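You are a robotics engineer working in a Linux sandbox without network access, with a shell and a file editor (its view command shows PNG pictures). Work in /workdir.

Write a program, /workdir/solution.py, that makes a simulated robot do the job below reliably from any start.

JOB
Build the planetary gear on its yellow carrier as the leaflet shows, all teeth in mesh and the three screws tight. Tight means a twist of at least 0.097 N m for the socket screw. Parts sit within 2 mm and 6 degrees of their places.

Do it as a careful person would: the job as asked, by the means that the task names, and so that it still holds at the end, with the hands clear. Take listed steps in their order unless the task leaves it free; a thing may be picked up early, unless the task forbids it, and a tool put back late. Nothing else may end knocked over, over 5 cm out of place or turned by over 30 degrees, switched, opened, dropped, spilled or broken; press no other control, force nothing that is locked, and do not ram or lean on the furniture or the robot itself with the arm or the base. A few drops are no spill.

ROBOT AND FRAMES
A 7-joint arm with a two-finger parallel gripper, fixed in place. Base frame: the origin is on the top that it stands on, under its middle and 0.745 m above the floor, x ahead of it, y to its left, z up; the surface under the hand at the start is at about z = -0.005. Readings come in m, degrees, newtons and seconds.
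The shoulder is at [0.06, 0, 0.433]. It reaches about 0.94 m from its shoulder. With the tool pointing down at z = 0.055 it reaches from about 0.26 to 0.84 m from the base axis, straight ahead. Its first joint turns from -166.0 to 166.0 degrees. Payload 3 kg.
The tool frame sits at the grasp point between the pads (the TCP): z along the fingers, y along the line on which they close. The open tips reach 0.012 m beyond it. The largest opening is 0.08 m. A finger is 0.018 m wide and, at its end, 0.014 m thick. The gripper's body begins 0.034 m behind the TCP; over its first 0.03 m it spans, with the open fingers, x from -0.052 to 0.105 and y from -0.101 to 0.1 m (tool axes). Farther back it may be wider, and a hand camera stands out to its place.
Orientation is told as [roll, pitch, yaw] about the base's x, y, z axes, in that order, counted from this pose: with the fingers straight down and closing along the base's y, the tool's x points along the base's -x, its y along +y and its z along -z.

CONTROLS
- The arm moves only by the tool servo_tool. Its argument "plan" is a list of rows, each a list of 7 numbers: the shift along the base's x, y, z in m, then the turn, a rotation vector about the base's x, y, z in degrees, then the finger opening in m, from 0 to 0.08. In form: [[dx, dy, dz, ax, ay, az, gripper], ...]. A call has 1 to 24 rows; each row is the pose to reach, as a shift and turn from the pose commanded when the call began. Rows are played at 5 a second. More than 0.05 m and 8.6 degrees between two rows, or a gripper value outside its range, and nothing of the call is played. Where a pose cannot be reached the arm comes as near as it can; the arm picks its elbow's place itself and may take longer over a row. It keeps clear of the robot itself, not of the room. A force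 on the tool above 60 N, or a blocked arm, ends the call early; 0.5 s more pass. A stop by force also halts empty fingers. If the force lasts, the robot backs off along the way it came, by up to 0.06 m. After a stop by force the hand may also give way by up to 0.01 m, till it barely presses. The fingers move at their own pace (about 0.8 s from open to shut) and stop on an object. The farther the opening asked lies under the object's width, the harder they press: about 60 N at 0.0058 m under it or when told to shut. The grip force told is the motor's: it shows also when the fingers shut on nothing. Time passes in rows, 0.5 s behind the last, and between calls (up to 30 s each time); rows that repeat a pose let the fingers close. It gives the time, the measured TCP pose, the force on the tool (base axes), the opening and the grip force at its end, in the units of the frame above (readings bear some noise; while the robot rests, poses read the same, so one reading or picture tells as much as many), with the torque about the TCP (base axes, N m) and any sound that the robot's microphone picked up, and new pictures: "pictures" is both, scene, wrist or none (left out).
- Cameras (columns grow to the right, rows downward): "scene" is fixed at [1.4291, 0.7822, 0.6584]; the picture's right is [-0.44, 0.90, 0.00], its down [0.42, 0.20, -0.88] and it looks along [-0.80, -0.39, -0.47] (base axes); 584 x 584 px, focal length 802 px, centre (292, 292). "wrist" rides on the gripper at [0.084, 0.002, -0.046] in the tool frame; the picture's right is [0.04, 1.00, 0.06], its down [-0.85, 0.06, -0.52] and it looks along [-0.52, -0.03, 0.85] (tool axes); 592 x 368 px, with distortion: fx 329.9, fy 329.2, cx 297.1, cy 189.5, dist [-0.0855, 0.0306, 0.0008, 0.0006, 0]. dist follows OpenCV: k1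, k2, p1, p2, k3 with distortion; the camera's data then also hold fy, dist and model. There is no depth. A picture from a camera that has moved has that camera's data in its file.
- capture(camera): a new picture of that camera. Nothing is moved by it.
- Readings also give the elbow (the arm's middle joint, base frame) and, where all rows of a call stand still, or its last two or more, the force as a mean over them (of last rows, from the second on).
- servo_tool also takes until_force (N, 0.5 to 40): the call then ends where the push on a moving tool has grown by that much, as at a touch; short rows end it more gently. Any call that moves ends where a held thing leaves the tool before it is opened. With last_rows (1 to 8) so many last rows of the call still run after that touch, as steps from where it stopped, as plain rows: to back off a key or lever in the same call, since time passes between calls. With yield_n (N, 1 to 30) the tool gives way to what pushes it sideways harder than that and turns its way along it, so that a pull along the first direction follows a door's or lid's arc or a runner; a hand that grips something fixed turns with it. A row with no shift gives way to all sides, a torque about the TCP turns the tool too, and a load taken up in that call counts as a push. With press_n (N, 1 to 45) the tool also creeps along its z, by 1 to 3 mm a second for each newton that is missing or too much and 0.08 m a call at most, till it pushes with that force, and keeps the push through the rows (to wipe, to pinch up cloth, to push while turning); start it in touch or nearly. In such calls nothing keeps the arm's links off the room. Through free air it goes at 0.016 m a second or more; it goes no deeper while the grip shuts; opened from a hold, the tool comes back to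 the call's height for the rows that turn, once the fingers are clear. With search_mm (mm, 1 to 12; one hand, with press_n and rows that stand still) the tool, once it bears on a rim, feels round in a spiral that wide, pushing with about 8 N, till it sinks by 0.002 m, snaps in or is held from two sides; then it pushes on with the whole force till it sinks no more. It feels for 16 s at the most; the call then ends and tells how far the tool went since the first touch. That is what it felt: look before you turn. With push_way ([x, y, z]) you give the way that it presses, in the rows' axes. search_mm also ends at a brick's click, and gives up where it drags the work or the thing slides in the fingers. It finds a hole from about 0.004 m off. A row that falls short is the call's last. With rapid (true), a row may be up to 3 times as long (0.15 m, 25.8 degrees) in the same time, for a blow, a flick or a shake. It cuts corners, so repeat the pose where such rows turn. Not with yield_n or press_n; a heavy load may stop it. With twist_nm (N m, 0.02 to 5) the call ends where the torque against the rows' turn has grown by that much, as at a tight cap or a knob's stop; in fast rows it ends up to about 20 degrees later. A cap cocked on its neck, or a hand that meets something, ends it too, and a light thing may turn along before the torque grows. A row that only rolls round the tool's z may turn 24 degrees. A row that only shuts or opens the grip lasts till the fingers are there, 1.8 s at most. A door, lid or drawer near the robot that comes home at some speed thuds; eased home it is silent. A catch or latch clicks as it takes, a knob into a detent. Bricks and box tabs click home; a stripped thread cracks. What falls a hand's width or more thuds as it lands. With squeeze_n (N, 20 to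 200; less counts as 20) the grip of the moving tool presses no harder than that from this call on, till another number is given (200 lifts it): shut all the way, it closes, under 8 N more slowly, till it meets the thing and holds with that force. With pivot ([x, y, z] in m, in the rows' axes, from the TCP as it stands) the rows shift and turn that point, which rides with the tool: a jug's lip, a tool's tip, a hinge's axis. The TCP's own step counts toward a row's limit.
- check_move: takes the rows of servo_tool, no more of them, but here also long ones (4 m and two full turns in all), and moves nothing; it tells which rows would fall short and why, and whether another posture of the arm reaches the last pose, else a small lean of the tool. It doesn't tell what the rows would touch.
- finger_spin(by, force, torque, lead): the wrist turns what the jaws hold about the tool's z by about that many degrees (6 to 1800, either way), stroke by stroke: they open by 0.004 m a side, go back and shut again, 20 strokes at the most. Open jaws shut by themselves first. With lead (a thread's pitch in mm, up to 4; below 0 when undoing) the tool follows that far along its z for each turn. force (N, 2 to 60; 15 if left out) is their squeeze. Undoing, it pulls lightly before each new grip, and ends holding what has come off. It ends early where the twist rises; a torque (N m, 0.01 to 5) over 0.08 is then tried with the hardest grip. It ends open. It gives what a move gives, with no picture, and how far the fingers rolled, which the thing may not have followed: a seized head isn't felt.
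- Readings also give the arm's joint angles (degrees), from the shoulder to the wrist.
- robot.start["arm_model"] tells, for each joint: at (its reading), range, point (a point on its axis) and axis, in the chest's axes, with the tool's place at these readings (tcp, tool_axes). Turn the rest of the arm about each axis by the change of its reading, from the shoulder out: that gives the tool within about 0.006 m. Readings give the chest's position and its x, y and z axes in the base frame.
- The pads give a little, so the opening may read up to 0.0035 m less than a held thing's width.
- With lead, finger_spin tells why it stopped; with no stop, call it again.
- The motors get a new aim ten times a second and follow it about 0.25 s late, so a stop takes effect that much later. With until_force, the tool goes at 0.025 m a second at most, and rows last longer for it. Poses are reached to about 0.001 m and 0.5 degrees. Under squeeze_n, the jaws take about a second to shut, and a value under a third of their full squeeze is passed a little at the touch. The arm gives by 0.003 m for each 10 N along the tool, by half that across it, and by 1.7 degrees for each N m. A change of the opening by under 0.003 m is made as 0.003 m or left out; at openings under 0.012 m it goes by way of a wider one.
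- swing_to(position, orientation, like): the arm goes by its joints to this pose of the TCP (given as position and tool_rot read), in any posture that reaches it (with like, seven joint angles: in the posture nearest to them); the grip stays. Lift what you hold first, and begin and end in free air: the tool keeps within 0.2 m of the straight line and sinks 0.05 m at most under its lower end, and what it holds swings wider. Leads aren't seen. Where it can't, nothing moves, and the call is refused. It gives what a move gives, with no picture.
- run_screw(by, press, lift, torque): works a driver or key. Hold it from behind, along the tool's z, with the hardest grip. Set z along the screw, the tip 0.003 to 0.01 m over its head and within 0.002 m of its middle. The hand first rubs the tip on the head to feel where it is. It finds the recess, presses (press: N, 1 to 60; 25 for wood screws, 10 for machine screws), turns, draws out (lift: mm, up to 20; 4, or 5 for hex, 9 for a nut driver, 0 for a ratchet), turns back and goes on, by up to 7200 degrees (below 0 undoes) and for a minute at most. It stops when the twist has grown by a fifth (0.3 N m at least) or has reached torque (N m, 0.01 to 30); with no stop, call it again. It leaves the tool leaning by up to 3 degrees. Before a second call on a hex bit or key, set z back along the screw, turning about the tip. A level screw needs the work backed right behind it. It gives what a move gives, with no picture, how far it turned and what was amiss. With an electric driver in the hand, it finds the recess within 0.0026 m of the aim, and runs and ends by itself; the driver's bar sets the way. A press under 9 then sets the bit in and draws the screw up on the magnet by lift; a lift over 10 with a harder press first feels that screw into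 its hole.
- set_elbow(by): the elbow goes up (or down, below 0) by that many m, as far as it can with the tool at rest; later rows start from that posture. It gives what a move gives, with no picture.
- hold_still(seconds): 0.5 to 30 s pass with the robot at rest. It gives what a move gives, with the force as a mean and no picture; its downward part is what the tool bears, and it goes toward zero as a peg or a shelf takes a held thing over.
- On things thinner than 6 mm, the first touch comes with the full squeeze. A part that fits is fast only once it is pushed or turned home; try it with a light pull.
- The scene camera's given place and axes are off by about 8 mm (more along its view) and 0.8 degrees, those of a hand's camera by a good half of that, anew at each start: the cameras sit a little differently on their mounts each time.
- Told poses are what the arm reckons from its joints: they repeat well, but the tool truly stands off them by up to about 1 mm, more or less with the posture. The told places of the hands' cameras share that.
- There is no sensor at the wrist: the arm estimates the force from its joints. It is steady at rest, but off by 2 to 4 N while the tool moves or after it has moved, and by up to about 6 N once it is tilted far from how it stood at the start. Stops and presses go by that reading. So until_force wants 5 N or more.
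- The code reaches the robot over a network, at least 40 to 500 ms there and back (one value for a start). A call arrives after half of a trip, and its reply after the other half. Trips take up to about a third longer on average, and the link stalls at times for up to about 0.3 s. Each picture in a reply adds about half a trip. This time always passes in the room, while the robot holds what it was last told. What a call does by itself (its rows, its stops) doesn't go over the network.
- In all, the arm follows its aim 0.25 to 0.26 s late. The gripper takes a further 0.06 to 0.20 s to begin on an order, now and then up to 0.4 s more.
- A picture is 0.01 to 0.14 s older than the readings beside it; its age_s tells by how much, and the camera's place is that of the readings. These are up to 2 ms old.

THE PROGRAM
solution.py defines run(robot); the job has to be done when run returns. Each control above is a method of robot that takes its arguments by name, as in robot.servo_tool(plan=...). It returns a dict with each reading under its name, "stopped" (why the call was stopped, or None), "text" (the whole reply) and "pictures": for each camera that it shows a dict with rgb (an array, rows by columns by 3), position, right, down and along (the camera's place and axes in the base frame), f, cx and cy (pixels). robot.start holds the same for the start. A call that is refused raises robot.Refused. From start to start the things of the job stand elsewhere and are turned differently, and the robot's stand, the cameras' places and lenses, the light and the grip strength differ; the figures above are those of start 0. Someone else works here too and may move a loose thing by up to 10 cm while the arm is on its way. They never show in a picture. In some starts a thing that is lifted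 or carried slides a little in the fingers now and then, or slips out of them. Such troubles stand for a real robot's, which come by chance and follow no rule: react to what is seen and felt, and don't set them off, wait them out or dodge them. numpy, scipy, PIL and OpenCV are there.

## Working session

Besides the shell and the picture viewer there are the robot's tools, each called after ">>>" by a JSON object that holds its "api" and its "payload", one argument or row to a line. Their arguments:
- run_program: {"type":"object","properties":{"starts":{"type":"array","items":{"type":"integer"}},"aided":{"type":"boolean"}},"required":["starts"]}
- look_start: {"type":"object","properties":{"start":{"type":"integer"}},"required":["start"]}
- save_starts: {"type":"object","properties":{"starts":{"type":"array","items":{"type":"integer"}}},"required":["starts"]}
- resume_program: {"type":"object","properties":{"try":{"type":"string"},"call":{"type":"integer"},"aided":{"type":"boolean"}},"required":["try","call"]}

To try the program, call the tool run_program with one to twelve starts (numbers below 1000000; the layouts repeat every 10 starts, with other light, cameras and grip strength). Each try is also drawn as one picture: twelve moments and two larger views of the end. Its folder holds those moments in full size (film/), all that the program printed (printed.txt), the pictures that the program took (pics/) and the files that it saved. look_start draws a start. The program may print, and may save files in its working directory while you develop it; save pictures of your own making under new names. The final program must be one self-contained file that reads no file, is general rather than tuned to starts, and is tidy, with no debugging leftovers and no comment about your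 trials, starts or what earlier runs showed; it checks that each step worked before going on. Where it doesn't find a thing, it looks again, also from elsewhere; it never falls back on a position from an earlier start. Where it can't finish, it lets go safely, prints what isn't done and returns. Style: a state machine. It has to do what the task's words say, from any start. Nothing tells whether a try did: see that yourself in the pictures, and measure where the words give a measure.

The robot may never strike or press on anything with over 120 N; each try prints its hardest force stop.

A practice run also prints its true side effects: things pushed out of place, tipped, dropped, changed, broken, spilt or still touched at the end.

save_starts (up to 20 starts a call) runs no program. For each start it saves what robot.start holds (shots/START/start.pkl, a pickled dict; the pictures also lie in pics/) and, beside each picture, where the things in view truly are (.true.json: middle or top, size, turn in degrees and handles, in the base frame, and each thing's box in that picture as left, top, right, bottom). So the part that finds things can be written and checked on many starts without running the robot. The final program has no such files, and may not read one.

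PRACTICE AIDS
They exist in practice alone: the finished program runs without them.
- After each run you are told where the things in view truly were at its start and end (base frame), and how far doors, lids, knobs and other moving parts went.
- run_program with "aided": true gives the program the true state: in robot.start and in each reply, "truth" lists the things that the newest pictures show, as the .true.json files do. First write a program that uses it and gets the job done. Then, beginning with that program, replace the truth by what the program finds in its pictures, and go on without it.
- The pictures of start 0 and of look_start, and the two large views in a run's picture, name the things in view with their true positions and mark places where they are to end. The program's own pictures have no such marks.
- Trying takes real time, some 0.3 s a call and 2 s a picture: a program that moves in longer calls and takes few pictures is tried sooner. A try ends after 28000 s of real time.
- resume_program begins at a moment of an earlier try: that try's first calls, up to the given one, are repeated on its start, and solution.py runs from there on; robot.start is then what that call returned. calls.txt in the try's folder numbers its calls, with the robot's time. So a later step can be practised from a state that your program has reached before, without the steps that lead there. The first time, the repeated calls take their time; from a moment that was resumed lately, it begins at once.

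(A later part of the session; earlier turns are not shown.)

```bash
cd /workdir && cat src/e_parts.py src/e_tleaf.py src/f_arm.py
```

```text
# ---------------------------------------------------------------------------- the loose parts

RED, BLUE, DARK, COOL = (1, 0, 0), (0, 0, 1), (-1, 0, 0), (-1, 0, 1)
LIGHTER, DARKER = (0.5, 0.5, 0.5), (-0.5, -0.5, -0.5)
GREY = (-0.3, 0.22)
ALL, FAR, NEAR = 0, 1, -1


@dataclass(frozen=True)
class Kind:
    """A kind of part. Lengths are nominal, in mm; depths count down from its top.

    A cue (mix, a, b, enough) says that a mix of colours is stronger on circle a than on circle b
    or, with no mix, that they differ. A circle is a radius, or a radius and a depth.
    An edge (radius, depth, mix, side) is a circle where the mix rises outward.
    """
    name: str
    count: int
    radius: float
    height: float
    foot: float  # how high above the bench it is laid out
    seat: float  # how high above the carrier's face its foot belongs
    entry: float  # the height at which its foot first meets the work
    grip: tuple  # the width between the pads, and how deep the tips go
    warmth: tuple  # the range of red over blue on the first circle of its cues
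    cues: tuple
    edges: tuple
    teeth: tuple = (0, 0, 0)  # their number, and the circle on which they show

    @property
    def central(self):
        return self.count == 1


BUTTON = Kind(
    "thrust button", 1, radius=10, height=8, foot=0, seat=-4, entry=0, grip=(20, 5), warmth=GREY,
    cues=((BLUE, 8, 13, 0.5), (BLUE, 3, 19, 0.45)),
    edges=((9.9, 0.7, DARKER, ALL),))
WASHER = Kind(
    "thrust washer", 3, radius=15, height=4, foot=18, seat=0, entry=36, grip=(30, 4.5), warmth=(0.3, 3),
    cues=((RED, 9, 5.5, 0.3), (RED, 13, 5.5, 0.3), (None, 13, 17, 0.3)),
    edges=((14.7, 0, None, ALL), (6.9, 0, RED, ALL)))
BEARING = Kind(
    "needle bearing", 3, radius=9, height=20, foot=9, seat=4, entry=36, grip=(18, 12), warmth=(0.35, 3),
    cues=((RED, 7.6, 4, 0.7), (None, 7.8, 11, 0.2)),
    edges=((6.6, 0.2, RED, ALL),))
PLANET = Kind(
    "planet gear", 3, radius=21, height=20, foot=9, seat=4, entry=36, grip=(41.5, 11), warmth=GREY,
    cues=((BLUE, 12.5, 7.5, 0.8), (BLUE, 14.5, 23, 0.5)),
    edges=((10.5, 0, LIGHTER, ALL),), teeth=(15, 17.5, 0.5))
SUN = Kind(
    "sun gear", 1, radius=17.5, height=62.5, foot=0, seat=4, entry=24, grip=(16, 20), warmth=GREY,
    cues=((BLUE, 4, 10, 0.4), (COOL, (11, 42.5), (24, 42.5), 0.18), (BLUE, (11, 42.5), (19, 42.5), 0.2)),
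    edges=((6.05, 0, None, ALL),), teeth=(12, 13.8, 43))
RING = Kind(
    "ring gear", 1, radius=62.7, height=24, foot=0, seat=0, entry=24, grip=(12, 19), warmth=GREY,
    cues=((COOL, 59, 70, 0.2), (COOL, 59, 45, 0.2), (BLUE, 59, 50, 0.3)),
    edges=((62.1, 0, (0.6, 0, -1), ALL),), teeth=(42, 53.8, 0.5))
COLLAR = Kind(
    "spacer collar", 3, radius=12, height=8, foot=18, seat=24, entry=36, grip=(24, 7), warmth=GREY,
    cues=((DARK, 9, 18, 0.4), (COOL, 9, 18, 0.25), (COOL, 9, 1.5, 0.2)),
    edges=((12, 0.7, (1, 0, -0.5), FAR), (12, 7.3, (1, 0, -0.5), NEAR)))
KEEPER = Kind(
    "keeper plate", 1, radius=46, height=22, foot=0, seat=32, entry=66.5, grip=(32, 11), warmth=(-3, -0.4),
    cues=((BLUE, 12, 6, 0.5), (COOL, 12, (52, 13), 0.4)),
    edges=((8.6, 0, BLUE, ALL),), teeth=(3, 34, 13.4))
SCREW = Kind(
    "socket screw", 3, radius=5, height=26, foot=3.5, seat=27, entry=40.6, grip=(10, 5.3), warmth=(-0.3, 0.45),
    cues=((DARK, 3, 8, 0.7), (DARK, 3, 16, 0.8), (COOL, 3, 14, 0.15)),
    edges=((5, 0.4, LIGHTER, FAR),))
ORDER = (BUTTON, WASHER, BEARING, PLANET, SUN, RING, COLLAR, KEEPER, SCREW)


@dataclass(eq=False)
class Part:
    kind: Kind
    top: np.ndarray
    unit: float  # the true length of a nominal mm
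    turn: float = 0.0  # the bearing of a tooth or arm

    def shape(self):
        kind, top, unit = self.kind, self.top, self.unit
        if kind is SUN:
            return [Post(top, 8 * unit), Post(top - UP * 42.5 * unit, kind.radius * unit)]
        if kind is KEEPER:
            return [Post(top, 16 * unit), Post(top - UP * 13.4 * unit, kind.radius * unit)]
        return [Post(top, kind.radius * unit, 50 * unit if kind is RING else -1.0)]


def likeness(view, kind, unit, tops):
    """How much each place looks like the top of such a part, from 0 to 1."""
    alive = np.arange(len(tops))

    def ring(circle):
        radius, depth = np.append(circle, 0)[:2]
        return view.colours(tops[alive] + (spokes(12)[:, None] * radius - UP * depth) * unit)

    def mean(values):
        return np.nansum(values, axis=0) / np.maximum(np.isfinite(values).sum(axis=0), 8)

    warmth = -mean(ring(kind.cues[0][1]) @ COOL)
    score = np.clip(1 + np.minimum(warmth - kind.warmth[0], kind.warmth[1] - warmth) / 0.25, 0, 1)
    for mix, first, second, enough in kind.cues:
        alive = np.flatnonzero(score > 0.1)
        score[alive] *= mean(np.clip(mixed(ring(first) - ring(second), mix) / enough, -0.5, 1))
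    return score * (score > 0.1)


def search(views, kind, unit, centre, reach):
    """Likely tops of such parts on the level of a point, as (score, point), the best first."""
    total, weight = 0.0, 0.0
    for view in views:
        plan = Plan(view, centre, reach, 1.25 * MM)
        window = (int(2 * kind.radius * unit / plan.step) + 7,) * 2
        seen = cv2.blur(np.isfinite(plan.colours[..., 0]).astype(np.float32), window)
        spread = cv2.morphologyEx(np.nan_to_num(plan.colours), cv2.MORPH_GRADIENT, np.ones(window))
        busy = (seen > 0.6) & (spread.max(axis=2) > 0.4)
        score = np.zeros(seen.shape, np.float32)
        score[busy] = likeness(view, kind, unit, plan.points[busy])
        sight = view.place - plan.points
        worth = (seen > 0.6) * seen ** 4 * (0.4 * sight[..., 2] / (sight ** 2).sum(axis=-1)) ** 2
        total, weight = total + worth * cv2.dilate(score, np.ones((3, 3))), weight + worth
    return plan.peaks(cv2.GaussianBlur(total / (weight + 0.1), (0, 0), 0.7), 0.2, kind.radius * unit, 12)


def sharpest_top(views, part, reach, height_doubt):
    """The place near the part's at which its round edges have the most contrast."""
    ticks = np.arange(-reach, reach + 0.1 * MM, 0.5 * MM)
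    shifts = np.stack(np.meshgrid(ticks, ticks, np.linspace(-2, 2, 11) * height_doubt), axis=-1).reshape(-1, 3)
    score = -0.01 * np.abs(shifts[:, 2] / height_doubt)
    for view in views:
        for radius, depth, mix, side in part.kind.edges:
            ways = spokes(32)[side * spokes(32) @ (part.top - view.place) >= 0, None]
            rim = part.top + shifts + (ways * radius - UP * depth) * part.unit
            change = mixed(view.colours(rim + ways * 0.7 * MM) - view.colours(rim - ways * 0.7 * MM), mix)
            score = score + np.tanh(np.nan_to_num(change) / 0.5).mean(axis=0)
    return part.top + shifts[score.argmax()]


def measure(views, part, reach, height_doubt):
    """The part where its round edges lie in close views, or None if they are not there."""
    kind, unit, top = part.kind, part.unit, sharpest_top(views, part, reach, height_doubt)
    for slack in (1.5 * MM, 1.1 * MM):
        traces = []
        for view in views:
            for radius, depth, mix, side in kind.edges:
                centre = top - UP * depth * unit
                points = trace_circle(view, centre, radius * unit, slack, mix, 72)
                away = np.cos(np.radians(bearing(points - centre) - bearing(points - view.place)))
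                traces.append((view, points[side * away >= 0], radius, depth))
        radii = sorted({radius for radius, *_ in kind.edges})

        def misses(values):
            return [(apart(view.to_height(points, values[2] - depth * unit), values)
                     - radius * unit - values[3 + radii.index(radius)]) / MM for view, points, radius, depth in traces]

        def all_misses(values):
            return np.concatenate([*misses(values), values[3:] / MM, [0.3 * (values[2] - part.top[2]) / height_doubt]])

        fit = least_squares(all_misses, np.append(top, np.zeros(len(radii))), loss="cauchy", f_scale=0.2, x_scale=MM)
        top = fit.x[:3]
    hits = np.reshape([(np.abs(miss) < 0.35).sum() for miss in misses(fit.x)], (len(views), -1)).sum(axis=1)
    support = hits.min() / sum(72 if side == ALL else 36 for *_, side in kind.edges)
    NOTE("measure", kind.name, top, "moved", (top - part.top) / MM, "bias", fit.x[3:] / MM, "support", round(support, 2))
    if support < 0.4 or np.abs(fit.x[3:]).max() > 0.8 * MM:
        return None
    turn, clarity = (arm_bearing if kind is KEEPER else tooth_bearing)(views, kind, unit, top)
    NOTE("   turn", turn, clarity)
    return replace(part, top=top, turn=turn) if clarity > 0.3 else None


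def arm_bearing(views, kind, unit, top):
    """The bearing of one of the keeper's screw holes, and how clearly the three show, from 0 to 1."""
    _, radius, depth = kind.teeth
    angles = np.arange(0, 120, 0.2)
    holes = top - UP * depth * unit + heading(angles + [[0], [120], [240]]) * radius * unit
    inner, outer = (holes + spokes(16)[:, None, None] * size * unit for size in (2.9, 4.5))
    contrast = np.concatenate([(view.colours(outer) - view.colours(inner))[..., 2] for view in views])
    score = ndimage.gaussian_filter1d(np.nan_to_num(contrast).mean(axis=(0, 1)), 3, mode="wrap")
    return angles[score.argmax()], min(score.max() / 0.5, 1)


def tooth_bearing(views, kind, unit, top):
    """The bearing of one tooth, and how clearly the teeth show, from 0 to 1."""
    count, radius, depth = kind.teeth
    if not count:
        return 0.0, 1.0
    angles = np.arange(0, 360, 0.5)
    circles = top - UP * depth * unit + heading(angles) * (radius + np.linspace(-1, 1, 5))[:, None, None] * unit
    wave, power = 0, 1e-9
    for view in views:
        shade = view.colours(circles).mean(axis=0) @ (COOL if kind is KEEPER else BLUE)
        seen = np.isfinite(shade)
        shade = np.nan_to_num(shade)
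        trend, cover = ndimage.uniform_filter1d([shade, seen], len(angles) // count, mode="wrap")
        ripple = (shade - trend) * (cover > 0.999)
        wave, power = wave + ripple @ np.exp(1j * count * np.radians(angles)), power + np.abs(ripple).sum()
    return np.angle(wave, deg=True) / count, abs(wave) / power


def find_leaflet(views, carrier):
    """The leaflet's stand: a light sheet that leans back from an edge on the bench.

    A guess is the middle of that edge (x, y), its bearing and the sheet's size.
    """
    # Places on the outline, the way into the sheet there, and whether an edge belongs there.
    outline = np.array([(u, 0, 0, 1, 1) for u in np.linspace(-0.47, 0.47, 11)]
                       + [(side / 2, v, -side, 0, 1) for side in (-1, 1) for v in (0.08, 0.2, 0.35, 0.5)]
                       + [(side * u, 0, 0, 1, -1) for side in (-1, 1) for u in (0.53, 0.56, 0.6)])

    def axes_of(guesses):
        back, slope = heading(guesses[:, 2] + 90), np.radians(LEAFLET_SLOPE)
        return np.stack([heading(guesses[:, 2]), back * np.cos(slope) + UP * np.sin(slope)], axis=1)

    def fitness(guesses, margin):
        feet = np.insert(guesses[:, :2], 2, carrier.bench, axis=1)[:, None]
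        rim = outline[:, :2] * LEAFLET_SIZE[:2] * guesses[:, 3, None, None]
        inside, outside = (feet + (rim + outline[:, 2:4] * way) @ axes_of(guesses) for way in (margin, -margin))
        total, count = 0, 0.2
        for view in views:
            sheet, beside = view.colours(inside), view.colours(outside)
            light = np.clip((sheet - beside)[..., 2] / 0.45, 0, 1) * (np.ptp(sheet, axis=-1) < 0.3)
            total, count = total + np.nan_to_num(light), count + np.isfinite(light)
        return total / count @ outline[:, 4] / (outline[:, 4] > 0).sum()

    ticks = np.arange(-0.5, 0.5, 0.02)
    guesses = np.array([(*(carrier.centre[:2] + (x, y)), np.degrees(np.arctan2(y, x)) + turn, size)
                        for x in ticks for y in ticks if 0.1 < np.hypot(x, y) < 0.5
                        for turn in range(-150, -29, 5) for size in (0.95, 1.1)])
    steps = np.array(np.meshgrid(*[(0, -1, 1)] * 4)).reshape(4, -1).T * (0.5, 0.5, 200, 2.5)
    for margin in np.array([14, 11, 9, 7, 6, 5, 4, 4]) * MM:
        score = fitness(guesses, margin)
        best = guesses[np.argsort(-score)[:8]]
        slid = [(*(best[0, :2] + heading(best[0, 2])[:2] * shift), best[0, 2], size)
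                for shift in np.arange(-0.08, 0.08, 0.004) for size in np.arange(0.8, 1.3, 0.02)]
        guesses = np.vstack([*(best[:, None] + steps * margin), slid])
    if score.max() < 0.4:
        return None
    across, upward = axes_of(best)[0]
    axes = np.column_stack([across, upward, np.cross(upward, across)])
    half = LEAFLET_SIZE * best[0, 3] / 2
    return Box(np.append(best[0, :2], carrier.bench) + axes @ (half * (0, 1, 1)), half + 4 * MM, axes)


def find_key(views, carrier, screw):
    """The key that stands with its red handle at one end of the row of screws."""
    middle = np.append(screw[:2], carrier.bench + KEY_HEIGHT - 12 * MM)
    plans = [Plan(view, middle, 0.2, 2 * MM) for view in views]
    red = np.fmin.reduce([plan.colours[..., 0] - plan.colours[..., 1] for plan in plans])
    blobs, count = ndimage.label(ndimage.binary_opening(red > np.nanmedian(red) + 0.35, iterations=2))
    if not count:
        return None
    handle = plans[0].points[blobs == 1 + np.bincount(blobs.ravel())[1:].argmax()]
    if not 100 < len(handle) < 1500:
        return None
    (x, y), size, turn = cv2.minAreaRect((handle[:, :2] / MM).astype(np.float32))
    axes = np.column_stack([heading(turn), heading(turn + 90), UP])
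    return Box(np.array([x * MM, y * MM, carrier.bench]), (*(np.array(size) / 2 + 4) * MM, KEY_HEIGHT), axes)


# ---------------------------------------------------------------------------- the arm

class Arm:
    """Moves the tool through absolute poses and keeps track of the pose that is commanded."""

    def __init__(self, robot):
        self.robot = robot
        self.reading = robot.start
        joints = robot.start["joint angles"]
        self.pose = np.array([0, 0, 0, joints[0] + joints[2] - joints[4] - joints[6], 0, 0])
        self.pose = self.measured
        self.opening = min(robot.start["opening"], WIDE_OPEN)

    @property
    def measured(self):
        roll, pitch, yaw = self.reading["tool_rot"]
        return np.array([*self.reading["position"], self.pose[3] + wrap(yaw - self.pose[3]), pitch, roll])

    @property
    def force(self):
        return np.array(self.reading.get("mean force", self.reading["contact_force"]))

    @property
    def width(self):
        return self.reading["opening"]

    def play(self, poses, openings=None, **options):
        """Plays one row for each pose; tells why the call was stopped, if it was."""
        poses = np.array(poses)
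        openings = np.full(len(poses), self.opening) if openings is None else np.array(openings)
        turns = (attitude(poses) * attitude(self.pose).inv()).as_rotvec(degrees=True)
        rows = np.column_stack([poses[:, :3] - self.pose[:3], turns, openings])
        self.reading = self.robot.servo_tool(plan=rows.tolist(), **options)
        stopped = self.reading["stopped"]
        way = np.vstack([self.pose, poses])
        self.pose, self.opening = poses[-1], openings[-1]
        if stopped:
            way = np.linspace(way[:-1], way[1:], 50, axis=1).reshape(-1, 6)
            off = way - self.measured
            off[:, 3:] = wrap(off[:, 3:]) * MM
            self.pose = way[np.linalg.norm(off, axis=1).argmin()]
            if np.linalg.norm(off, axis=1).min() > 2.5 * MM:
                self.pose = self.measured
        return stopped

    def follow(self, way, speed=0.2, **options):
        """Goes through poses, starting and ending gently; tells why it was stopped, if it was."""
        way = np.vstack([self.pose, way])
        turns = np.degrees((attitude(way[1:]) * attitude(way[:-1]).inv()).magnitude())
        lengths = np.linalg.norm(np.diff(way[:, :3], axis=0), axis=1)
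        clock = np.append(0, np.cumsum(np.maximum(lengths / (0.2 * speed), turns / 8.2) + 1e-6))
        count = int(np.ceil(clock[-1] + 0.9))
        pace = np.ones(count)
        pace[[0, -1]] = 0.55
        ticks = np.cumsum(pace) / pace.sum() * clock[-1]
        rows = np.column_stack([np.interp(ticks, clock, column) for column in way.T])
        for part in np.array_split(np.vstack([rows, rows[-1]]), count // 24 + 1):
            stopped = self.play(part, **options)
            if stopped:
                return stopped
        return None

    def go(self, way, speed=0.2):
        """A move through free air."""
        stopped = self.follow(way, speed)
        if stopped:
            raise Trouble(f"a move was stopped ({stopped})")
        off = self.measured - self.pose
        if np.linalg.norm(off[:3]) > 6 * MM:
            self.pose = self.measured
            raise Trouble("a move fell short")

    def jaws(self, opening, **options):
        self.play([self.pose] * 3, [opening] * 3, **options)

    def reaches(self, way):
        """Asks the robot whether it could go through these poses."""
        way = np.array(way)
        way = way[np.unique(np.linspace(0, len(way) - 1, 24).round().astype(int))]
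        turns = (attitude(way) * attitude(self.pose).inv()).as_rotvec(degrees=True)
        rows = np.column_stack([way[:, :3] - self.pose[:3], turns, np.full(len(way), self.opening)])
        return not self.robot.check_move(plan=rows.tolist()).get("would fall short")

    def swing(self, goal, joints):
        """Goes by the joints into the posture nearest to these angles."""
        turn = [goal[5], goal[4], wrap(goal[3])]
        self.reading = self.robot.swing_to(position=goal[:3].tolist(), orientation=turn, like=joints.tolist())
        self.pose = goal
        if self.reading["stopped"]:
            self.pose = self.measured
            raise Trouble("a swing was stopped")
```

```bash
cd /workdir && cat src/g_bench.py src/h_job.py
```

```text
# ---------------------------------------------------------------------------- the work place

@dataclass(frozen=True)
class Hold:
    """How the hand stands to an upright part that it grips."""
    pitch: float
    twist: float  # the tool's yaw less the bearing of a tooth

    def poses(self, part, floor=-np.inf):
        """The poses that hold the part so, one for each tooth, with the tips above a floor."""
        count = part.kind.teeth[0] or 60
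        poses = poses_at(part.top, part.turn + self.twist + np.arange(count) * 360 / count, [self.pitch])
        lean = np.radians(self.pitch)
        tips = max(part.top[2] - part.kind.grip[1] * part.unit, floor)
        poses[:, 2] = tips + TIP * np.cos(lean) + PAD_HALF * np.sin(lean)
        by_corner = self.pitch > 15
        poses[:, :3] += heading(poses[:, 3]) * (TIP * np.sin(lean) - PAD_HALF * np.cos(lean) * by_corner)
        if part.kind is RING:
            poses[:, :3] += heading(poses[:, 3] - self.twist) * (RING.radius - RING.grip[0] / 2) * part.unit
        return poses


class Bench:
    """What is known of the work place, and the ways to move and to look in it."""

    def __init__(self, robot):
        self.robot = robot
        self.arm = Arm(robot)
        self.body = Body(robot.start)
        self.mount = np.zeros(6)
        self.cast = np.zeros(3, dtype=np.float32)
        self.carrier = None
        self.leaflet = None
        self.key = None
        self.loose = []
        self.fitted = []  # (kind, number of its pin)
        self.load = None  # the outline of the part in the hand, in tool axes

    @property
    def unit(self):
        return self.carrier.scale * MM

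    def seat(self, kind, number):
        """The part as it is to sit. Teeth mesh if every planet points a tooth away from the sun."""
        foot = self.carrier.centre if kind.central else self.carrier.pins()[number]
        turn = self.carrier.turn + 120 * number + (180 / RING.teeth[0] if kind is RING else 0)
        return Part(kind, foot + UP * (kind.seat + kind.height) * self.unit, self.unit, turn)

    def wanted(self, kind):
        return [number for number in range(kind.count) if (kind, number) not in self.fitted]

    def obstacles(self, without=None):
        things = ROBOT_BODY + [thing for thing in (self.leaflet, self.key) if thing]
        if self.carrier:
            centre, scale = self.carrier.centre, self.carrier.scale
            things += [Post(np.append(centre[:2], self.carrier.bench), 2.0), Post(centre, CARRIER_RADIUS * scale)]
            things += [Post(pin + UP * PIN_HEIGHT * scale, PIN_RADIUS * scale) for pin in self.carrier.pins()]
            parts = [self.seat(*place) for place in self.fitted] + self.loose
            things += [post for part in parts if part is not without for post in part.shape()]
        return things

    def strain(self, poses):
        return self.body.strain(poses, [thing for thing in (self.leaflet, self.key) if thing])

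    def gaps(self, poses):
        return self.body.clearance(poses, self.arm.width, self.obstacles(), self.load)

    def easiest(self, poses, cost, margin=0.012):
        """The pose with the least cost and strain among those that are free, or None."""
        cost = cost + self.strain(poses) + np.abs(poses[:, 3] - self.arm.pose[3]) / 300
        cost[self.gaps(poses) < margin] = np.inf
        return poses[cost.argmin()] if np.isfinite(cost.min()) else None

    def travel(self, goal):
        """Goes to a pose on the lowest way that keeps clear of everything."""
        start = self.arm.pose
        for height in np.arange(min(start[2], goal[2]), max(start[2], goal[2], SURVEY_HEIGHT) + 0.08, 0.02):
            way = arc(start, goal, height)
            gaps = self.gaps(way)
            needs = [gaps[end] + 0.15 * apart(way, way[end]) - 1.5 * MM for end in (0, -1)]
            if np.all(gaps >= np.minimum(np.minimum(*needs), 0.02)) and self.arm.reaches(way):
                self.arm.go(way, 0.22 if self.load is None else 0.16)
                return
        NOTE("swing", start, goal)
        over = [shifted(pose, UP * max(0, SURVEY_HEIGHT + 0.06 - pose[2])) for pose in (start, goal)]
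        for way in (line(start, over[0]), line(goal, over[1])):
            gaps = self.gaps(way)
            if gaps.min() < min(gaps[0], 0.01) - 1.5 * MM:
                raise Trouble("no free way is found")
        self.arm.go([over[0]])
        self.arm.swing(over[1], self.body.solve(over[1][None])[0][0])
        self.arm.go([goal])

    def snap(self):
        """A picture from the hand, without the fingers and the leaflet."""
        view = View(self.robot.capture(camera="wrist")["pictures"]["wrist"])
        self.correct(view)
        pose = self.arm.measured
        for side in (1, -1):
            view.blank(finger_points(self.arm.width, side, 1.5) @ tool_axes(pose).T + pose[:3])
        return view

    def correct(self, view):
        view.remount(self.mount)
        view.cast = self.cast
        if self.leaflet:
            view.blank(self.leaflet.lattice())
            view.blank(ROBOT_BODY[0].lattice())

    def look_down_at(self, spot, distance, lowest=-np.inf):
        """A picture of a spot from as steeply above as the arm allows, or None."""
        poses = self.body.aimed_at(spot, distance, poses_at(spot, range(0, 360, 15), range(0, 61, 10)))
        slant = np.degrees(np.arccos(-(tool_axes(poses) @ self.body.lens_axes[:, 2])[:, 2]))
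        pose = self.easiest(poses, (slant / 20) ** 2 + np.where(poses[:, 2] < lowest, np.inf, 0), 0.025)
        if pose is None:
            return None
        self.travel(pose)
        return self.snap()

    def overview(self, turn, distance):
        """Pictures from high up, of the carrier and all round it."""
        centre = self.carrier.centre
        spots = centre + heading(bearing(centre[:2] - SHOULDER) + turn + 60 * np.arange(6)) * distance
        views = [self.look_down_at(spot, 0.42, SURVEY_HEIGHT) for spot in spots]
        return [view for view in views if view]

    def take_stock(self, views, feet=()):
        """Finds the parts that are still to be fitted; tells whether all are there."""
        self.loose, carrier, unit = [], self.carrier, self.unit
        for kind in (RING, KEEPER, PLANET, BUTTON, COLLAR, SCREW, WASHER, BEARING, SUN):
            count, found = len(self.wanted(kind)), []
            for foot in {kind.foot, *feet} if count else ():
                level = np.append(carrier.centre[:2], carrier.bench + foot * MM + kind.height * unit)
                found += search(views, kind, unit, level, 0.55)
            for score, top in sorted(found, key=lambda peak: -peak[0]):
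                taken = [Post(carrier.centre, CARRIER_RADIUS * carrier.scale)] + [self.key] * bool(self.key)
                taken += [Post(part.top, part.kind.radius * unit) for part in self.loose]
                ground = np.append(top[:2], carrier.bench)
                if count and all(thing.distance(ground) > 0.3 * kind.radius * unit for thing in taken):
                    NOTE("stock", kind.name, top, round(score, 2))
                    self.loose.append(Part(kind, top, unit))
                    count -= 1
        return len(self.loose) == sum(len(self.wanted(kind)) for kind in ORDER)

    def look_at_carrier(self, pose):
        """Finds the carrier anew, with the hand turned as in that pose; gives the picture."""
        sides = [(0.115, 0, 0.17), (0.115, 20, 0.17), (0.115, -20, 0.17), (0.09, 0, 0.2), (0.16, 0, 0.27)]
        for out, side, height in sides:
            lean = np.arctan2(out, height) - np.radians(pose[4])
            lens = self.carrier.centre + np.hypot(out, height) * (UP * np.cos(lean) - heading(pose[3]) * np.sin(lean))
            lens = lens + heading(pose[3] + 90) * side * 4 * MM
            stand = self.easiest(self.body.with_lens_at(lens, pose[None]), 0)
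            if stand is None:
                continue
            self.travel(stand)
            view = self.snap()
            carrier = locate_carrier(view, self.carrier, 0.02)
            NOTE("carrier", out, side, carrier and ((carrier.centre - self.carrier.centre) / MM, carrier.turn - self.carrier.turn))
            if carrier:
                self.carrier = replace(carrier, centre=np.append(carrier.centre[:2], self.carrier.centre[2]))
                return view
        raise Trouble("the carrier is not where it was")


# ---------------------------------------------------------------------------- the job

def backed_off(poses, distance):
    return shifted(poses, -tool_axes(poses)[..., 2] * distance)


class Job:
    """The states of the job. Each does one step, checks it and returns the next state."""

    def __init__(self, robot):
        self.robot = robot
        self.bench = Bench(robot)
        self.arm, self.body = self.bench.arm, self.bench.body
        self.views = []
        self.kind = self.number = self.part = self.hold = self.pick = None
        self.tight = set()
        self.setbacks = 0

    # ---- getting to know the bench

    def find_carrier(self):
        bench = self.bench
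        spots = [spot for picture in self.robot.start["pictures"].values() for spot in spot_carrier(View(picture))]
        spots = [spot for _, spot in sorted(spots, key=lambda peak: -peak[0])]
        spots += list(heading(np.array([0, 35, -35, 70, -70])) * 0.5 + UP * (BENCH_GUESS + CARRIER_HEIGHT))
        for spot in spots:
            view = bench.look_down_at(spot, 0.39, SURVEY_HEIGHT)
            for _, centre in spot_carrier(view) if view else ():
                found = find_bolt_circle(view, Carrier(centre), 0.03)
                if found:
                    bench.carrier = found[0]
                    self.views = [view] + bench.overview(30, 0.3)
                    bench.leaflet = find_leaflet(self.views, bench.carrier)
                    return self.calibrate_camera
        raise Trouble("the carrier is not found")

    def calibrate_camera(self):
        bench, views = self.bench, []
        centre = bench.carrier.centre
        stands = ((-80, 0, 0.22), (0, 0, 0.19), (0, 35, 0.2), (0, 15, 0.3),
                  (90, 0, 0.2), (180, 0, 0.2), (180, 20, 0.2), (90, 30, 0.2))
        for yaw, pitch, distance in stands:
            yaws = bearing(centre[:2] - SHOULDER) + yaw + np.array([0, -20, 20])
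            poses = self.body.aimed_at(centre, distance, poses_at(centre, yaws, [pitch, pitch - 10, pitch + 10]))
            pose = bench.easiest(poses, np.array([0, 1, 1, 1, 2, 2, 1, 2, 2]) / 2, 0.029)
            if pose is not None:
                bench.travel(pose)
                views.append(bench.snap())
        bench.mount, bench.carrier = calibrate(views, bench.carrier)
        bench.cast = colour_cast(views, bench.carrier)
        NOTE("calibrated", bench.mount, bench.carrier, bench.cast)
        bench.leaflet = None
        for view in self.views:
            bench.correct(view)
        bench.leaflet = find_leaflet(self.views, bench.carrier)
        for view in self.views:
            bench.correct(view)
        return self.find_parts

    def find_parts(self):
        bench, close = self.bench, []
        for turn, distance, feet in ((30, 0.3, ()), (0, 0.36, (0,)), (15, 0.16, (0, 9))):
            if feet or not self.views:
                self.views += bench.overview(turn, distance)
            bench.take_stock(self.views, feet)
            for part in sorted(bench.loose, key=lambda part: apart(part.top, self.arm.pose)):
                if all(apart(part.top, spot) > 0.075 for spot in close):
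                    near = [other.top for other in bench.loose if apart(other.top, part.top) < 0.09]
                    close.append(np.mean(near, axis=0))
                    view = bench.look_down_at(close[-1], 0.27, bench.carrier.bench + KEY_HEIGHT + 0.05)
                    self.views += [view] * bool(view)
            screws = [part for part in bench.loose if part.kind is SCREW]
            bench.key = screws and find_key(self.views, bench.carrier, screws[0].top) or bench.key
            NOTE("key", bench.key, "leaflet", bench.leaflet)
            if bench.take_stock(self.views, feet):
                break
        self.views = []
        return self.choose_part

    # ---- one part after the other

    def choose_part(self):
        bench = self.bench
        self.kind = next((kind for kind in ORDER if bench.wanted(kind)), None)
        if self.kind is None:
            return self.stand_clear
        self.number = bench.wanted(self.kind)[0]
        parts = [part for part in bench.loose if part.kind is self.kind]
        NOTE("=====", self.kind.name, self.number)
        if not parts:
            raise Trouble(f"no {self.kind.name} is found")
        plans = [(*self.plan_grasp(part), part) for part in parts]
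        cost, self.hold, self.pick, self.part = min(plans, key=lambda plan: plan[0])
        NOTE("plan", cost, self.hold, self.pick)
        if not np.isfinite(cost):
            raise Trouble(f"no way to grip a {self.kind.name} is found")
        return self.look_at_part

    def opening(self, spare):
        return self.kind.grip[0] * self.bench.unit + 2 * spare

    def lift(self):
        """How far the part has to rise to come off its peg or out of its hole."""
        return 22 * MM if self.kind is SCREW else 16 * MM

    def viewing_distance(self):
        return 0.055 + 1.2 * self.kind.radius * MM

    def plan_grasp(self, part):
        """The best way to take the part and to put it in, as (cost, hold, pose)."""
        bench, kind = self.bench, part.kind
        obstacles = bench.obstacles(without=part)
        twists = {PLANET: (90, -90), RING: (90, -90), KEEPER: range(0, 120, 15)}.get(kind, (0,))
        best = (np.inf, None, None)
        for pitch in (0, 6, 12, 24, 32, 38, 44, 50, 56):
            if pitch / 15 > best[0]:
                break
            for twist in twists:
                hold = Hold(pitch, twist)
                poses = hold.poses(part, bench.carrier.bench + 1.2 * MM)
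                raised, viewing = shifted(poses, UP * self.lift()), backed_off(poses, self.viewing_distance())
                gaps = np.min([self.body.clearance(stand, self.opening(3.5 * MM), obstacles)
                               for stand in (shifted(poses, UP * 2 * MM), raised, viewing)], axis=0)
                cost = pitch / 15 + bench.strain(poses) + np.abs(poses[:, 3] - self.arm.pose[3]) / 300
                cost += np.where(gaps > 1.5 * MM, 5 * MM / np.maximum(gaps, MM), np.inf)
                if cost.min() < best[0]:
                    cost += self.plan_fitting(hold)[0]
                    best = min(best, (cost.min(), hold, poses[cost.argmin()]), key=lambda plan: plan[0])
        return best

    def plan_fitting(self, hold):
        """The best pose to let go of the part in its seat, as (cost, pose, how far above the seat)."""
        bench, kind = self.bench, self.kind
        seated = hold.poses(bench.seat(kind, self.number))
        strain = bench.strain(seated) + np.abs(seated[:, 3] - self.arm.pose[3]) / 300
        best = (np.inf, None, None)
        for rise in np.array([0, 1, 2, 4, 7, 10] if kind is RING else [0, 1, 2]) * MM:
            poses = shifted(seated, UP * rise)
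            gaps = self.body.clearance(poses, self.opening(2 * MM), bench.obstacles(without=self.part))
            sides = self.body.clearance(shifted(poses, UP * 5 * MM), self.opening(2 * MM), bench.obstacles(without=self.part))
            cost = strain + rise / (2 * MM) + np.where(gaps > 0.4 * MM, 3 * MM / np.maximum(sides, MM / 2), np.inf)
            best = min(best, (cost.min(), poses[cost.argmin()], rise), key=lambda plan: plan[0])
        return best

    def look_at_part(self):
        bench, part = self.bench, self.part
        distance = self.viewing_distance()
        front = backed_off(self.pick, distance)
        shifts = np.array([(0, side, back) for back in (-0.1, -0.4) for side in (0.42, -0.42)])
        aside = bench.easiest(shifted([front] * 4, shifts * (distance + 0.046) @ tool_axes(front).T),
                              np.array([0, 0, 1, 1]), 0.008)
        views = []
        for pose in (backed_off(front, 0.05) if aside is None else aside, front):
            bench.travel(pose)
            views.append(bench.snap())
        found = measure(views, part, 7 * MM, 2 * MM)
        if not found:
            raise Trouble(f"the {part.kind.name} is not where it was")
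        part.top, part.turn = found.top, found.turn
        seen_from = self.pick
        cost, self.hold, self.pick = self.plan_grasp(part)
        NOTE("replan", cost, self.hold, self.pick)
        if not np.isfinite(cost):
            raise Trouble(f"no way to grip the {part.kind.name} is found")
        return self.grasp if np.abs(self.pick - seen_from)[3:].max() < 31 else self.look_at_part

    def grasp(self):
        arm, bench, part = self.arm, self.bench, self.part
        arm.opening = self.opening(3.5 * MM)
        arm.go([backed_off(self.pick, 0.045), shifted(self.pick, UP * (part.kind.grip[1] + 5) * MM)], 0.1)
        if arm.follow([self.pick], 0.025, until_force=7):
            raise Trouble(f"the fingers met something at the {part.kind.name}")
        arm.jaws(0, squeeze_n=200 if part.kind is RING else 40)
        NOTE("grasped", arm.width / bench.unit, (arm.measured - self.pick) * [1000, 1000, 1000, 1, 1, 1], arm.force)
        if not self.holds():
            raise Trouble(f"the {part.kind.name} is not in the fingers")
        self.pick = arm.measured
        bench.loose.remove(part)
        rims = part.top + spokes(12) * part.kind.radius * part.unit
        bench.load = (np.vstack([rims, rims - UP * part.kind.height * part.unit]) - self.pick[:3]) @ tool_axes(self.pick)
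        raised = shifted(arm.pose, UP * self.lift())
        arm.go([raised], 0.03)
        arm.go([backed_off(raised, 0.04)], 0.1)
        return self.carry

    def holds(self):
        return -3.6 * MM < self.arm.width - self.opening(0) < 1.5 * MM

    def seated_pose(self, yaw):
        """The pose near that yaw that has the part, as it was gripped, in its seat."""
        seat, count = self.bench.seat(self.kind, self.number), self.kind.teeth[0]
        turn = yaw - self.pick[3]
        if count:
            turn += wrap(seat.turn - self.part.turn - turn, 360 / count)
        lever = Rotation.from_euler("z", turn, degrees=True).apply(self.pick[:3] - self.part.top)
        return np.array([*(seat.top + lever), self.pick[3] + turn, *self.pick[4:]])

    def carry(self):
        cost, self.put, self.rise = self.plan_fitting(self.hold)
        NOTE("fitting", cost, self.put, self.rise)
        self.bench.look_at_carrier(self.put)
        self.put = self.seated_pose(self.put[3])
        highest = max(post.top[2] for post in self.bench.obstacles()
                      if isinstance(post, Post) and apart(post.top, self.bench.carrier.centre) < CARRIER_RADIUS)
        self.over = highest - self.bench.carrier.centre[2] - self.kind.seat * self.bench.unit + 6 * MM
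        self.bench.travel(shifted(self.put, UP * (self.over + 6 * MM)))
        if not self.holds():
            raise Trouble(f"the {self.kind.name} has slipped out")
        return self.insert

    def insert(self):
        arm, kind, unit = self.arm, self.kind, self.bench.unit
        mouth = shifted(self.put, UP * ((kind.entry - kind.seat) * unit + 3.5 * MM))
        arm.go([mouth], 0.05)
        goal = arm.pose.copy()
        goal[2] = self.put[2] + self.rise - 1.5 * MM
        stopped = arm.follow([goal], 0.02, until_force=7)
        short = arm.measured[2] - self.put[2] - self.rise
        NOTE("inserted", bool(stopped), (arm.measured - self.put) * [1000, 1000, 1000, 1, 1, 1], arm.force)
        if short > 2 * MM:
            arm.play([arm.pose] * 2, press_n=9, search_mm=3, push_way=[0, 0, -1])
            arm.pose = arm.measured
            NOTE("searched", (arm.reading["stopped"] or "")[18:50], (arm.measured - self.put) * [1000, 1000, 1000, 1, 1, 1])
            if arm.measured[2] - self.put[2] - self.rise > 2 * MM:
                raise Trouble(f"the {kind.name} does not go in")
        return self.release

    def release(self):
        arm, bench = self.arm, self.bench
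        arm.jaws(self.opening(2 * MM))
        bench.load = None
        arm.go([shifted(arm.pose, UP * (self.put[2] + self.over - arm.pose[2]))], 0.06)
        bench.fitted.append((self.kind, self.number))
        arm.opening = WIDE_OPEN
        bench.look_at_carrier(self.put)
        self.setbacks = 0
        return self.tighten if self.kind is SCREW else self.choose_part

    # ---- the screws

    def tighten(self):
        arm, bench = self.arm, self.bench
        spare, sweep = 2.5 * MM, 32

        def stands():
            head = bench.carrier.pins()[self.number] + UP * (SCREW.entry * bench.unit + TIP + 1.0 * MM)
            return poses_at(head, bench.carrier.turn + 120 * self.number + np.array([0, 180]), [0])

        def turned(pose, angles):
            return pose + np.outer(angles, [0, 0, 0, 1, 0, 0])

        costs = [bench.strain(turned(pose, [-sweep, 0, sweep])).max() for pose in stands()]
        side = np.argmin(costs)
        bench.look_at_carrier(stands()[side])
        middle = stands()[side]
        arm.opening = self.opening(spare)
        bench.travel(shifted(middle, UP * 0.035))
        if arm.follow([middle], 0.025, until_force=7):
            NOTE("touch", (arm.measured - middle) * 1000)
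        middle = arm.pose
        firm = 0
        for stroke in range(50):
            back = np.linspace(arm.pose, turned(middle, [sweep])[0], 4)[1:]
            rows = np.vstack([back, turned(middle, np.array([3, 3, 1, -1, -3, -3, -3]) * sweep / 3)])
            arm.play(rows, [arm.opening] * 4 + [0] * 6, squeeze_n=200)
            wound, width, off = arm.reading["wrist_torque"][2], arm.width, arm.measured - arm.pose
            arm.play([arm.pose], [self.opening(spare)])
            twist = wound - arm.reading["wrist_torque"][2]
            NOTE("stroke", stroke, round(twist, 3), wound, width, off * [1000, 1000, 1000, 1, 1, 1])
            firm = firm + 1 if twist > 0.1 else 0
            if firm == 4:
                break
        arm.go([middle, shifted(middle, UP * 0.04)], 0.06)
        return self.choose_part

    def recover(self):
        arm, bench = self.arm, self.bench
        self.setbacks += 1
        if self.setbacks > 2 or bench.load is not None and self.holds():
            return None
        bench.load = None
        arm.jaws(min(arm.width + 6 * MM, WIDE_OPEN))
        arm.go([shifted(arm.pose, UP * 0.05)], 0.06)
        arm.opening = WIDE_OPEN
        return self.find_parts

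    # ---- the end

    def stand_clear(self):
        self.arm.go([shifted(self.arm.pose, UP * 0.08)])
        return None


def run(robot):
    job = Job(robot)
    state = job.find_carrier
    while state:
        try:
            state = state()
        except Trouble as trouble:
            NOTE("TROUBLE", trouble)
            state = job.recover
```

```bash
cd /workdir && cat dev/spy.py dev/lib.py dev/mkres.py dev/exp.py dev/calls.py dev/pics.py; ls dev runs; ls runs/011*
```

```text
_run = run
def run(robot):
    import pickle, time, traceback
    log = []
    class Spy:
        start = robot.start
        Refused = robot.Refused
        def __getattr__(self, name):
            def call(**kw):
                r = getattr(robot, name)(**kw)
                st = [f.name for f in traceback.extract_stack()[:-1]]
                log.append((name, kw, r, st[len(st) - 1 - st[::-1].index('run'):], _state() if name == 'capture' else {}))
                TAG['n'] = len(log); r['real'] = __import__('os').times().elapsed
                extra = {k: v for k, v in r.items() if k not in KNOWN and not k.startswith('stopped')}
                if extra or r.get('stopped') and 'as was asked' not in r['stopped']: NOTE('!', st[-3], (r.get('stopped') or '')[:70], extra)
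                return r
            return call
    try:
        _run(Spy())
    except BaseException:
        NOTE(traceback.format_exc())
        print('CRASH')
    finally:
        for e in log:
            for p in e[2]['pictures'].values():
                p['rgb'] = cv2.imencode('.png', p['rgb'])[1]
        pickle.dump((globals().get("_ST", robot.start), log), open('log.pkl', 'wb'))
        NOTE('cpu', round(time.process_time()))
TAG = {'n': 0}
KNOWN = ['real', 'text', 'time', 'position', 'tool_rot', 'contact_force', 'wrist_torque', 'opening', 'finger_force', 'joint angles', 'elbow', "joints allow a turn about the tool's z of", 'chest position', 'chest axes', 'truth', 'pictures', 'mean force', 'taken', 'every row is in reach', 'stops so far', 'the tool went since the first touch']
def restore(job, s):
    b = job.bench; K = {k.name: k for k in ORDER}
    mk = lambda p: Part(K[p[0]], np.array(p[1]), *p[2:])
    b.mount, b.cast, b.carrier = s['mount'], s['cast'], Carrier(*s['carrier'])
    b.leaflet, b.key = s['leaflet'] and Box(*s['leaflet']), s['key'] and Box(*s['key'])
    b.fitted = [(K[k], n) for k, n in s['fitted']]; b.loose = [mk(p) for p in s['loose']]
    job.kind, job.number, job.pick, job.tight = K.get(s['kind']), s['number'], s['pick'], s['tight']
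    job.part = s['part'] and next((p for p in b.loose if apart(p.top, s['part'][1]) < 1e-6), mk(s['part']))
_init = Job.__init__
def _keep(self, robot):
    _init(self, robot); TAG['job'] = self
Job.__init__ = _keep
def _state():
    j = TAG['job']; b = j.bench; c = b.carrier
    pp = lambda p: p and (p.kind.name, p.top.copy(), p.unit, p.turn)
    bb = lambda x: x and (x.centre, x.half, x.axes)
    return dict(mount=b.mount, cast=b.cast, carrier=c and (c.centre, c.turn, c.scale), kind=j.kind and j.kind.name, number=j.number,
                part=pp(j.part), pose=j.arm.measured, cmd=j.arm.pose.copy(), width=j.arm.width, fitted=[(k.name, n) for k, n in b.fitted],
                loose=[pp(p) for p in b.loose], leaflet=bb(b.leaflet), key=bb(b.key), pick=j.pick, tight=set(j.tight))
def NOTE(*a):
    import re
    text = re.sub(r'\s+', ' ', ' '.join(map(str, a)))
    text = re.sub(r'-?\d+\.\d{3,}(e-?\d+)?', lambda m: '%.4g' % round(float(m[0]), 4), text)
    with open('notes.txt', 'a') as f: print(TAG['n'], text, file=f)
np.set_printoptions(precision=4, suppress=True, linewidth=170, legacy='1.25')
import glob,pickle,json,sys,os
_ns=globals()
for _f in sorted(glob.glob('/workdir/src/*.py')): exec(compile(open(_f).read(),_f,'exec'),_ns)
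from PIL import Image
np.set_printoptions(precision=4,suppress=True,linewidth=170)
import warnings; warnings.simplefilter('ignore')
def load(run):
    start,log=pickle.load(open(run+'/log.pkl','rb'))
    for e in log:
        for p in e[2]['pictures'].values(): p['rgb']=cv2.imdecode(p['rgb'],1)
    return start,log
def truth(i): return json.load(open(f'/workdir/shots/{i%10}/pics/000_scene.true.json'))['things']
def show(colours): return np.clip(np.exp(np.nan_to_num(colours))-12,0,255).astype(np.uint8)
def grid(ims,cols,out='/workdir/v/m.png'):
    h=max(i.shape[0] for i in ims);w=max(i.shape[1] for i in ims)
    W=np.zeros((h*((len(ims)+cols-1)//cols),w*cols,3),np.uint8)
    for j,i in enumerate(ims): W[j//cols*h:j//cols*h+i.shape[0],j%cols*w:j%cols*w+i.shape[1]]=i
    Image.fromarray(W).save(out)
def survey_of(k,tags=('survey',)):
    mount,car,cast=pickle.load(open('/workdir/dev/cache.pkl','rb'))[k]
    start,log=load(f'/workdir/runs/006_start{k}')
    views=[]
    for e in log:
        if e[0]=='capture' and e[4]['k'] in tags:
            v=View(e[2]['pictures']['wrist']); v.remount(mount); v.cast=cast.astype(np.float32)
            pose=np.array([*last['position'],*last['tool_rot'][::-1]])
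            for side in (1,-1): v.blank(finger_points(last['opening'],side,2)@tool_axes(pose).T+pose[:3])
            views.append(v)
        if 'position' in e[2]: last=e[2]
    return views,Carrier(*car),start
exec(open('/workdir/dev/spy.py').read(),_ns)
def NOTE(*a): print(*a)
def job_at(start,log,i):
    # i: index (1-based) of a capture call
    last=next(e[2] for e in log[:i][::-1] if 'position' in e[2])
    class R:
        Refused=Exception
        def capture(self,camera): return log[i-1][2]
    R.start=start
    j=Job(R()); s=log[i-1][4]; restore(j,s); j.arm.reading=last; j.arm.pose=s['pose']
    return j
def caps(log,name): return [i for i,e in enumerate(log,1) if e[0]=='capture' and name in e[3]]
def view_at(start,log,i): return job_at(start,log,i).bench.snap()
def crop(v,kind,u,top,size=240):
    R=min(kind.radius,70)*u*1.25+0.003
    p=Plan(v,top,R,2*R/size); im=show(p.colours).copy()
    px=lambda q:tuple(((v.to_height(q,top[2])[:2]-top[:2]+R)/p.step*16).round().astype(int).tolist())
    for radius,depth,mix,side in kind.edges:
        c=top-UP*depth*u
        for q in c+spokes(24)*radius*u: cv2.circle(im,px(q),8,(0,255,255),-1,shift=4)
        pts=trace_circle(v,c,radius*u,1.4*MM,mix,72)
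        away=np.cos(np.radians(bearing(pts-c)-bearing(pts-v.place)))
        for q in pts[side*away>=0]: cv2.circle(im,px(q),12,(255,0,0),-1,shift=4)
    return im
# mkres.py run call state  -> dev/res.py that restores the job's state at that capture call
from lib import *
start,log=load('runs/'+sys.argv[1]); i=int(sys.argv[2]); assert log[i-1][0]=='capture'
s=log[i-1][4]; last=dict(next(e[2] for e in log[:i][::-1] if 'position' in e[2]))
st=dict(start.get('first',start)); pickle.dump((s,st,last),open('/workdir/dev/res.pkl','wb'))
open('/workdir/dev/res.py','w').write(f'''

import pickle as _p
_S, _ST, _LAST = _p.load(open('/workdir/dev/res.pkl', 'rb'))
_b = Bench.__init__
def _bi(self, robot):
    robot.start = _ST
    _b(self, robot)
Bench.__init__ = _bi
_fc = Job.find_carrier
def _first(self):
    Job.find_carrier = _fc
    restore(self, _S)
    self.arm.reading, self.arm.pose, self.arm.opening = _LAST, _S.get('cmd', _S['pose']), min(_S['width'], 0.08)
    return self.{sys.argv[3]}
Job.find_carrier = _first
''')


def exp(self):
    arm, bench = self.arm, self.bench
    spare, sweep = 2.5 * MM, 32
    head = bench.carrier.pins()[self.number] + UP * (SCREW.entry * bench.unit + TIP + 1.0 * MM)
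    middle = np.array([*head, arm.pose[3], 0, 0])
    def turned(pose, angles): return pose + np.outer(angles, [0, 0, 0, 1, 0, 0])
    def tr(tag):
        r = self.robot.capture(camera='scene')
        NOTE(tag, (arm.measured - arm.pose) * [1000, 1000, 1000, 1, 1, 1], arm.width, [(t['name'][:8], t['centre'], t['yaw']) for t in r['truth'] if t['name'][:8] in ('planet c', 'keeper p', 'socket s', 'sun gear') and t['centre'][0] > .3])
    arm.opening = self.opening(spare)
    bench.travel(shifted(middle, UP * 0.035))
    arm.follow([middle], 0.025, until_force=7)
    middle = arm.pose
    for stroke in range(7):
        back = np.linspace(arm.pose, turned(middle, [sweep])[0], 4)[1:]
        rows = np.vstack([back, turned(middle, np.array([3, 3, 1, -1, -3, -3, -3]) * sweep / 3)])
        arm.play(rows, [arm.opening] * 4 + [0] * 6, squeeze_n=200)
        tr('turned')
        arm.play([arm.pose], [self.opening(spare)], pictures='wrist')
Job.exp = exp
from lib import *
start,log=load('runs/'+sys.argv[1]); a,b=int(sys.argv[2]),int(sys.argv[3])
for i,(n,kw,r,st,tag) in list(enumerate(log,1))[a-1:b]:
    if 'position' in r: print(i,st[-3:],{k:v for k,v in kw.items() if k!='plan'},len(kw.get('plan',[])),'t',r['time'],r['position'],r['tool_rot'],'F',r['contact_force'],'w',r['opening'],r['finger_force'],(r['stopped'] or '')[:50])
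    else: print(i,n)
from lib import *
start,log=load('runs/'+sys.argv[1]); sc=float(sys.argv[3])
idx=[int(a) for a in sys.argv[4:]] or [i for i,e in enumerate(log,1) if 'wrist' in e[2]['pictures']]
ims=[cv2.resize(log[i-1][2]['pictures']['wrist']['rgb'],None,fx=sc,fy=sc,interpolation=cv2.INTER_AREA) for i in idx]
for i,im in zip(idx,ims): cv2.putText(im,str(i),(3,14),0,.5,(0,255,0),1)
grid(ims,int(sys.argv[2]))
dev:
cache.pkl
cache.py
cal0.npy
calls.py
exp.py
g0.py
g1.py
g2.py
g3.py
g4.py
g5.py
leaf.pkl
lib.py
m1.py
m2.py
m3.py
mkres.py
pics.py
res.pkl
res.py
s1.py
s2.py
s3.py
s4.py
s5.py
s6.py
s7.py
spy.py
t1.py
t_survey.py
x.py

runs:
002_start0
003_start0
004_start0
005_start0
006_start1
006_start10
006_start2
006_start3
006_start4
006_start5
006_start6
006_start7
006_start8
006_start9
007_start0
008_start0
008_start8
009_start0
009_start8
010_start0
011_start0
calls.txt
film
film.png
log.pkl
notes.txt
pics
printed.txt
solution.py
```

View /workdir/start0/pics/000_scene.png

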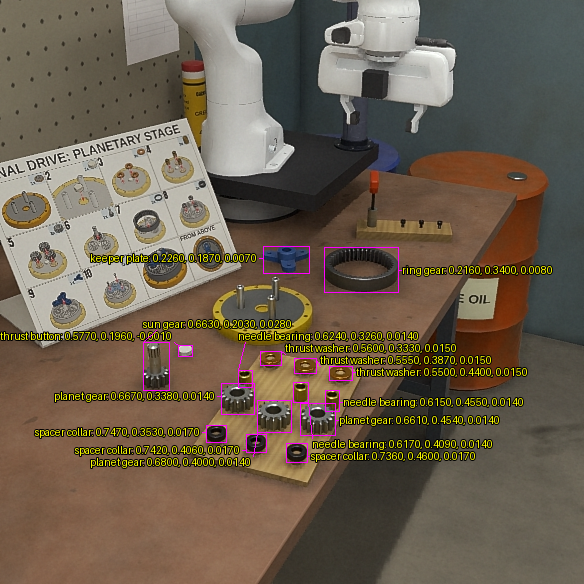

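View /workdir/start0/pics/000_wrist.png

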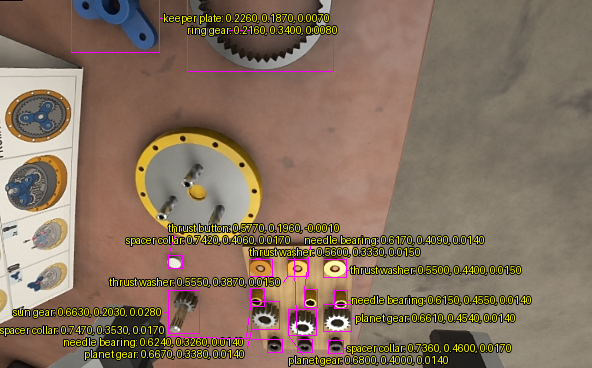

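```bash
cd /workdir && grep -l finger_spin runs/*/solution.py; grep -n -B25 -A12 finger_spin runs/005_start0/solution.py | cut -c1-170 | tail -70; grep -n "finger_spin" runs/*/calls.txt | head
```

```text
runs/004_start0/solution.py
runs/004_start0/calls.txt:32:32 76.0 s finger_spin
runs/004_start0/calls.txt:34:34 136.9 s finger_spin
runs/004_start0/calls.txt:36:36 201.2 s finger_spin
runs/004_start0/calls.txt:38:38 213.8 s finger_spin
runs/005_start0/calls.txt:32:32 76.0 s finger_spin
runs/005_start0/calls.txt:34:34 136.9 s finger_spin
runs/005_start0/calls.txt:36:36 201.2 s finger_spin
runs/005_start0/calls.txt:38:38 213.8 s finger_spin
```

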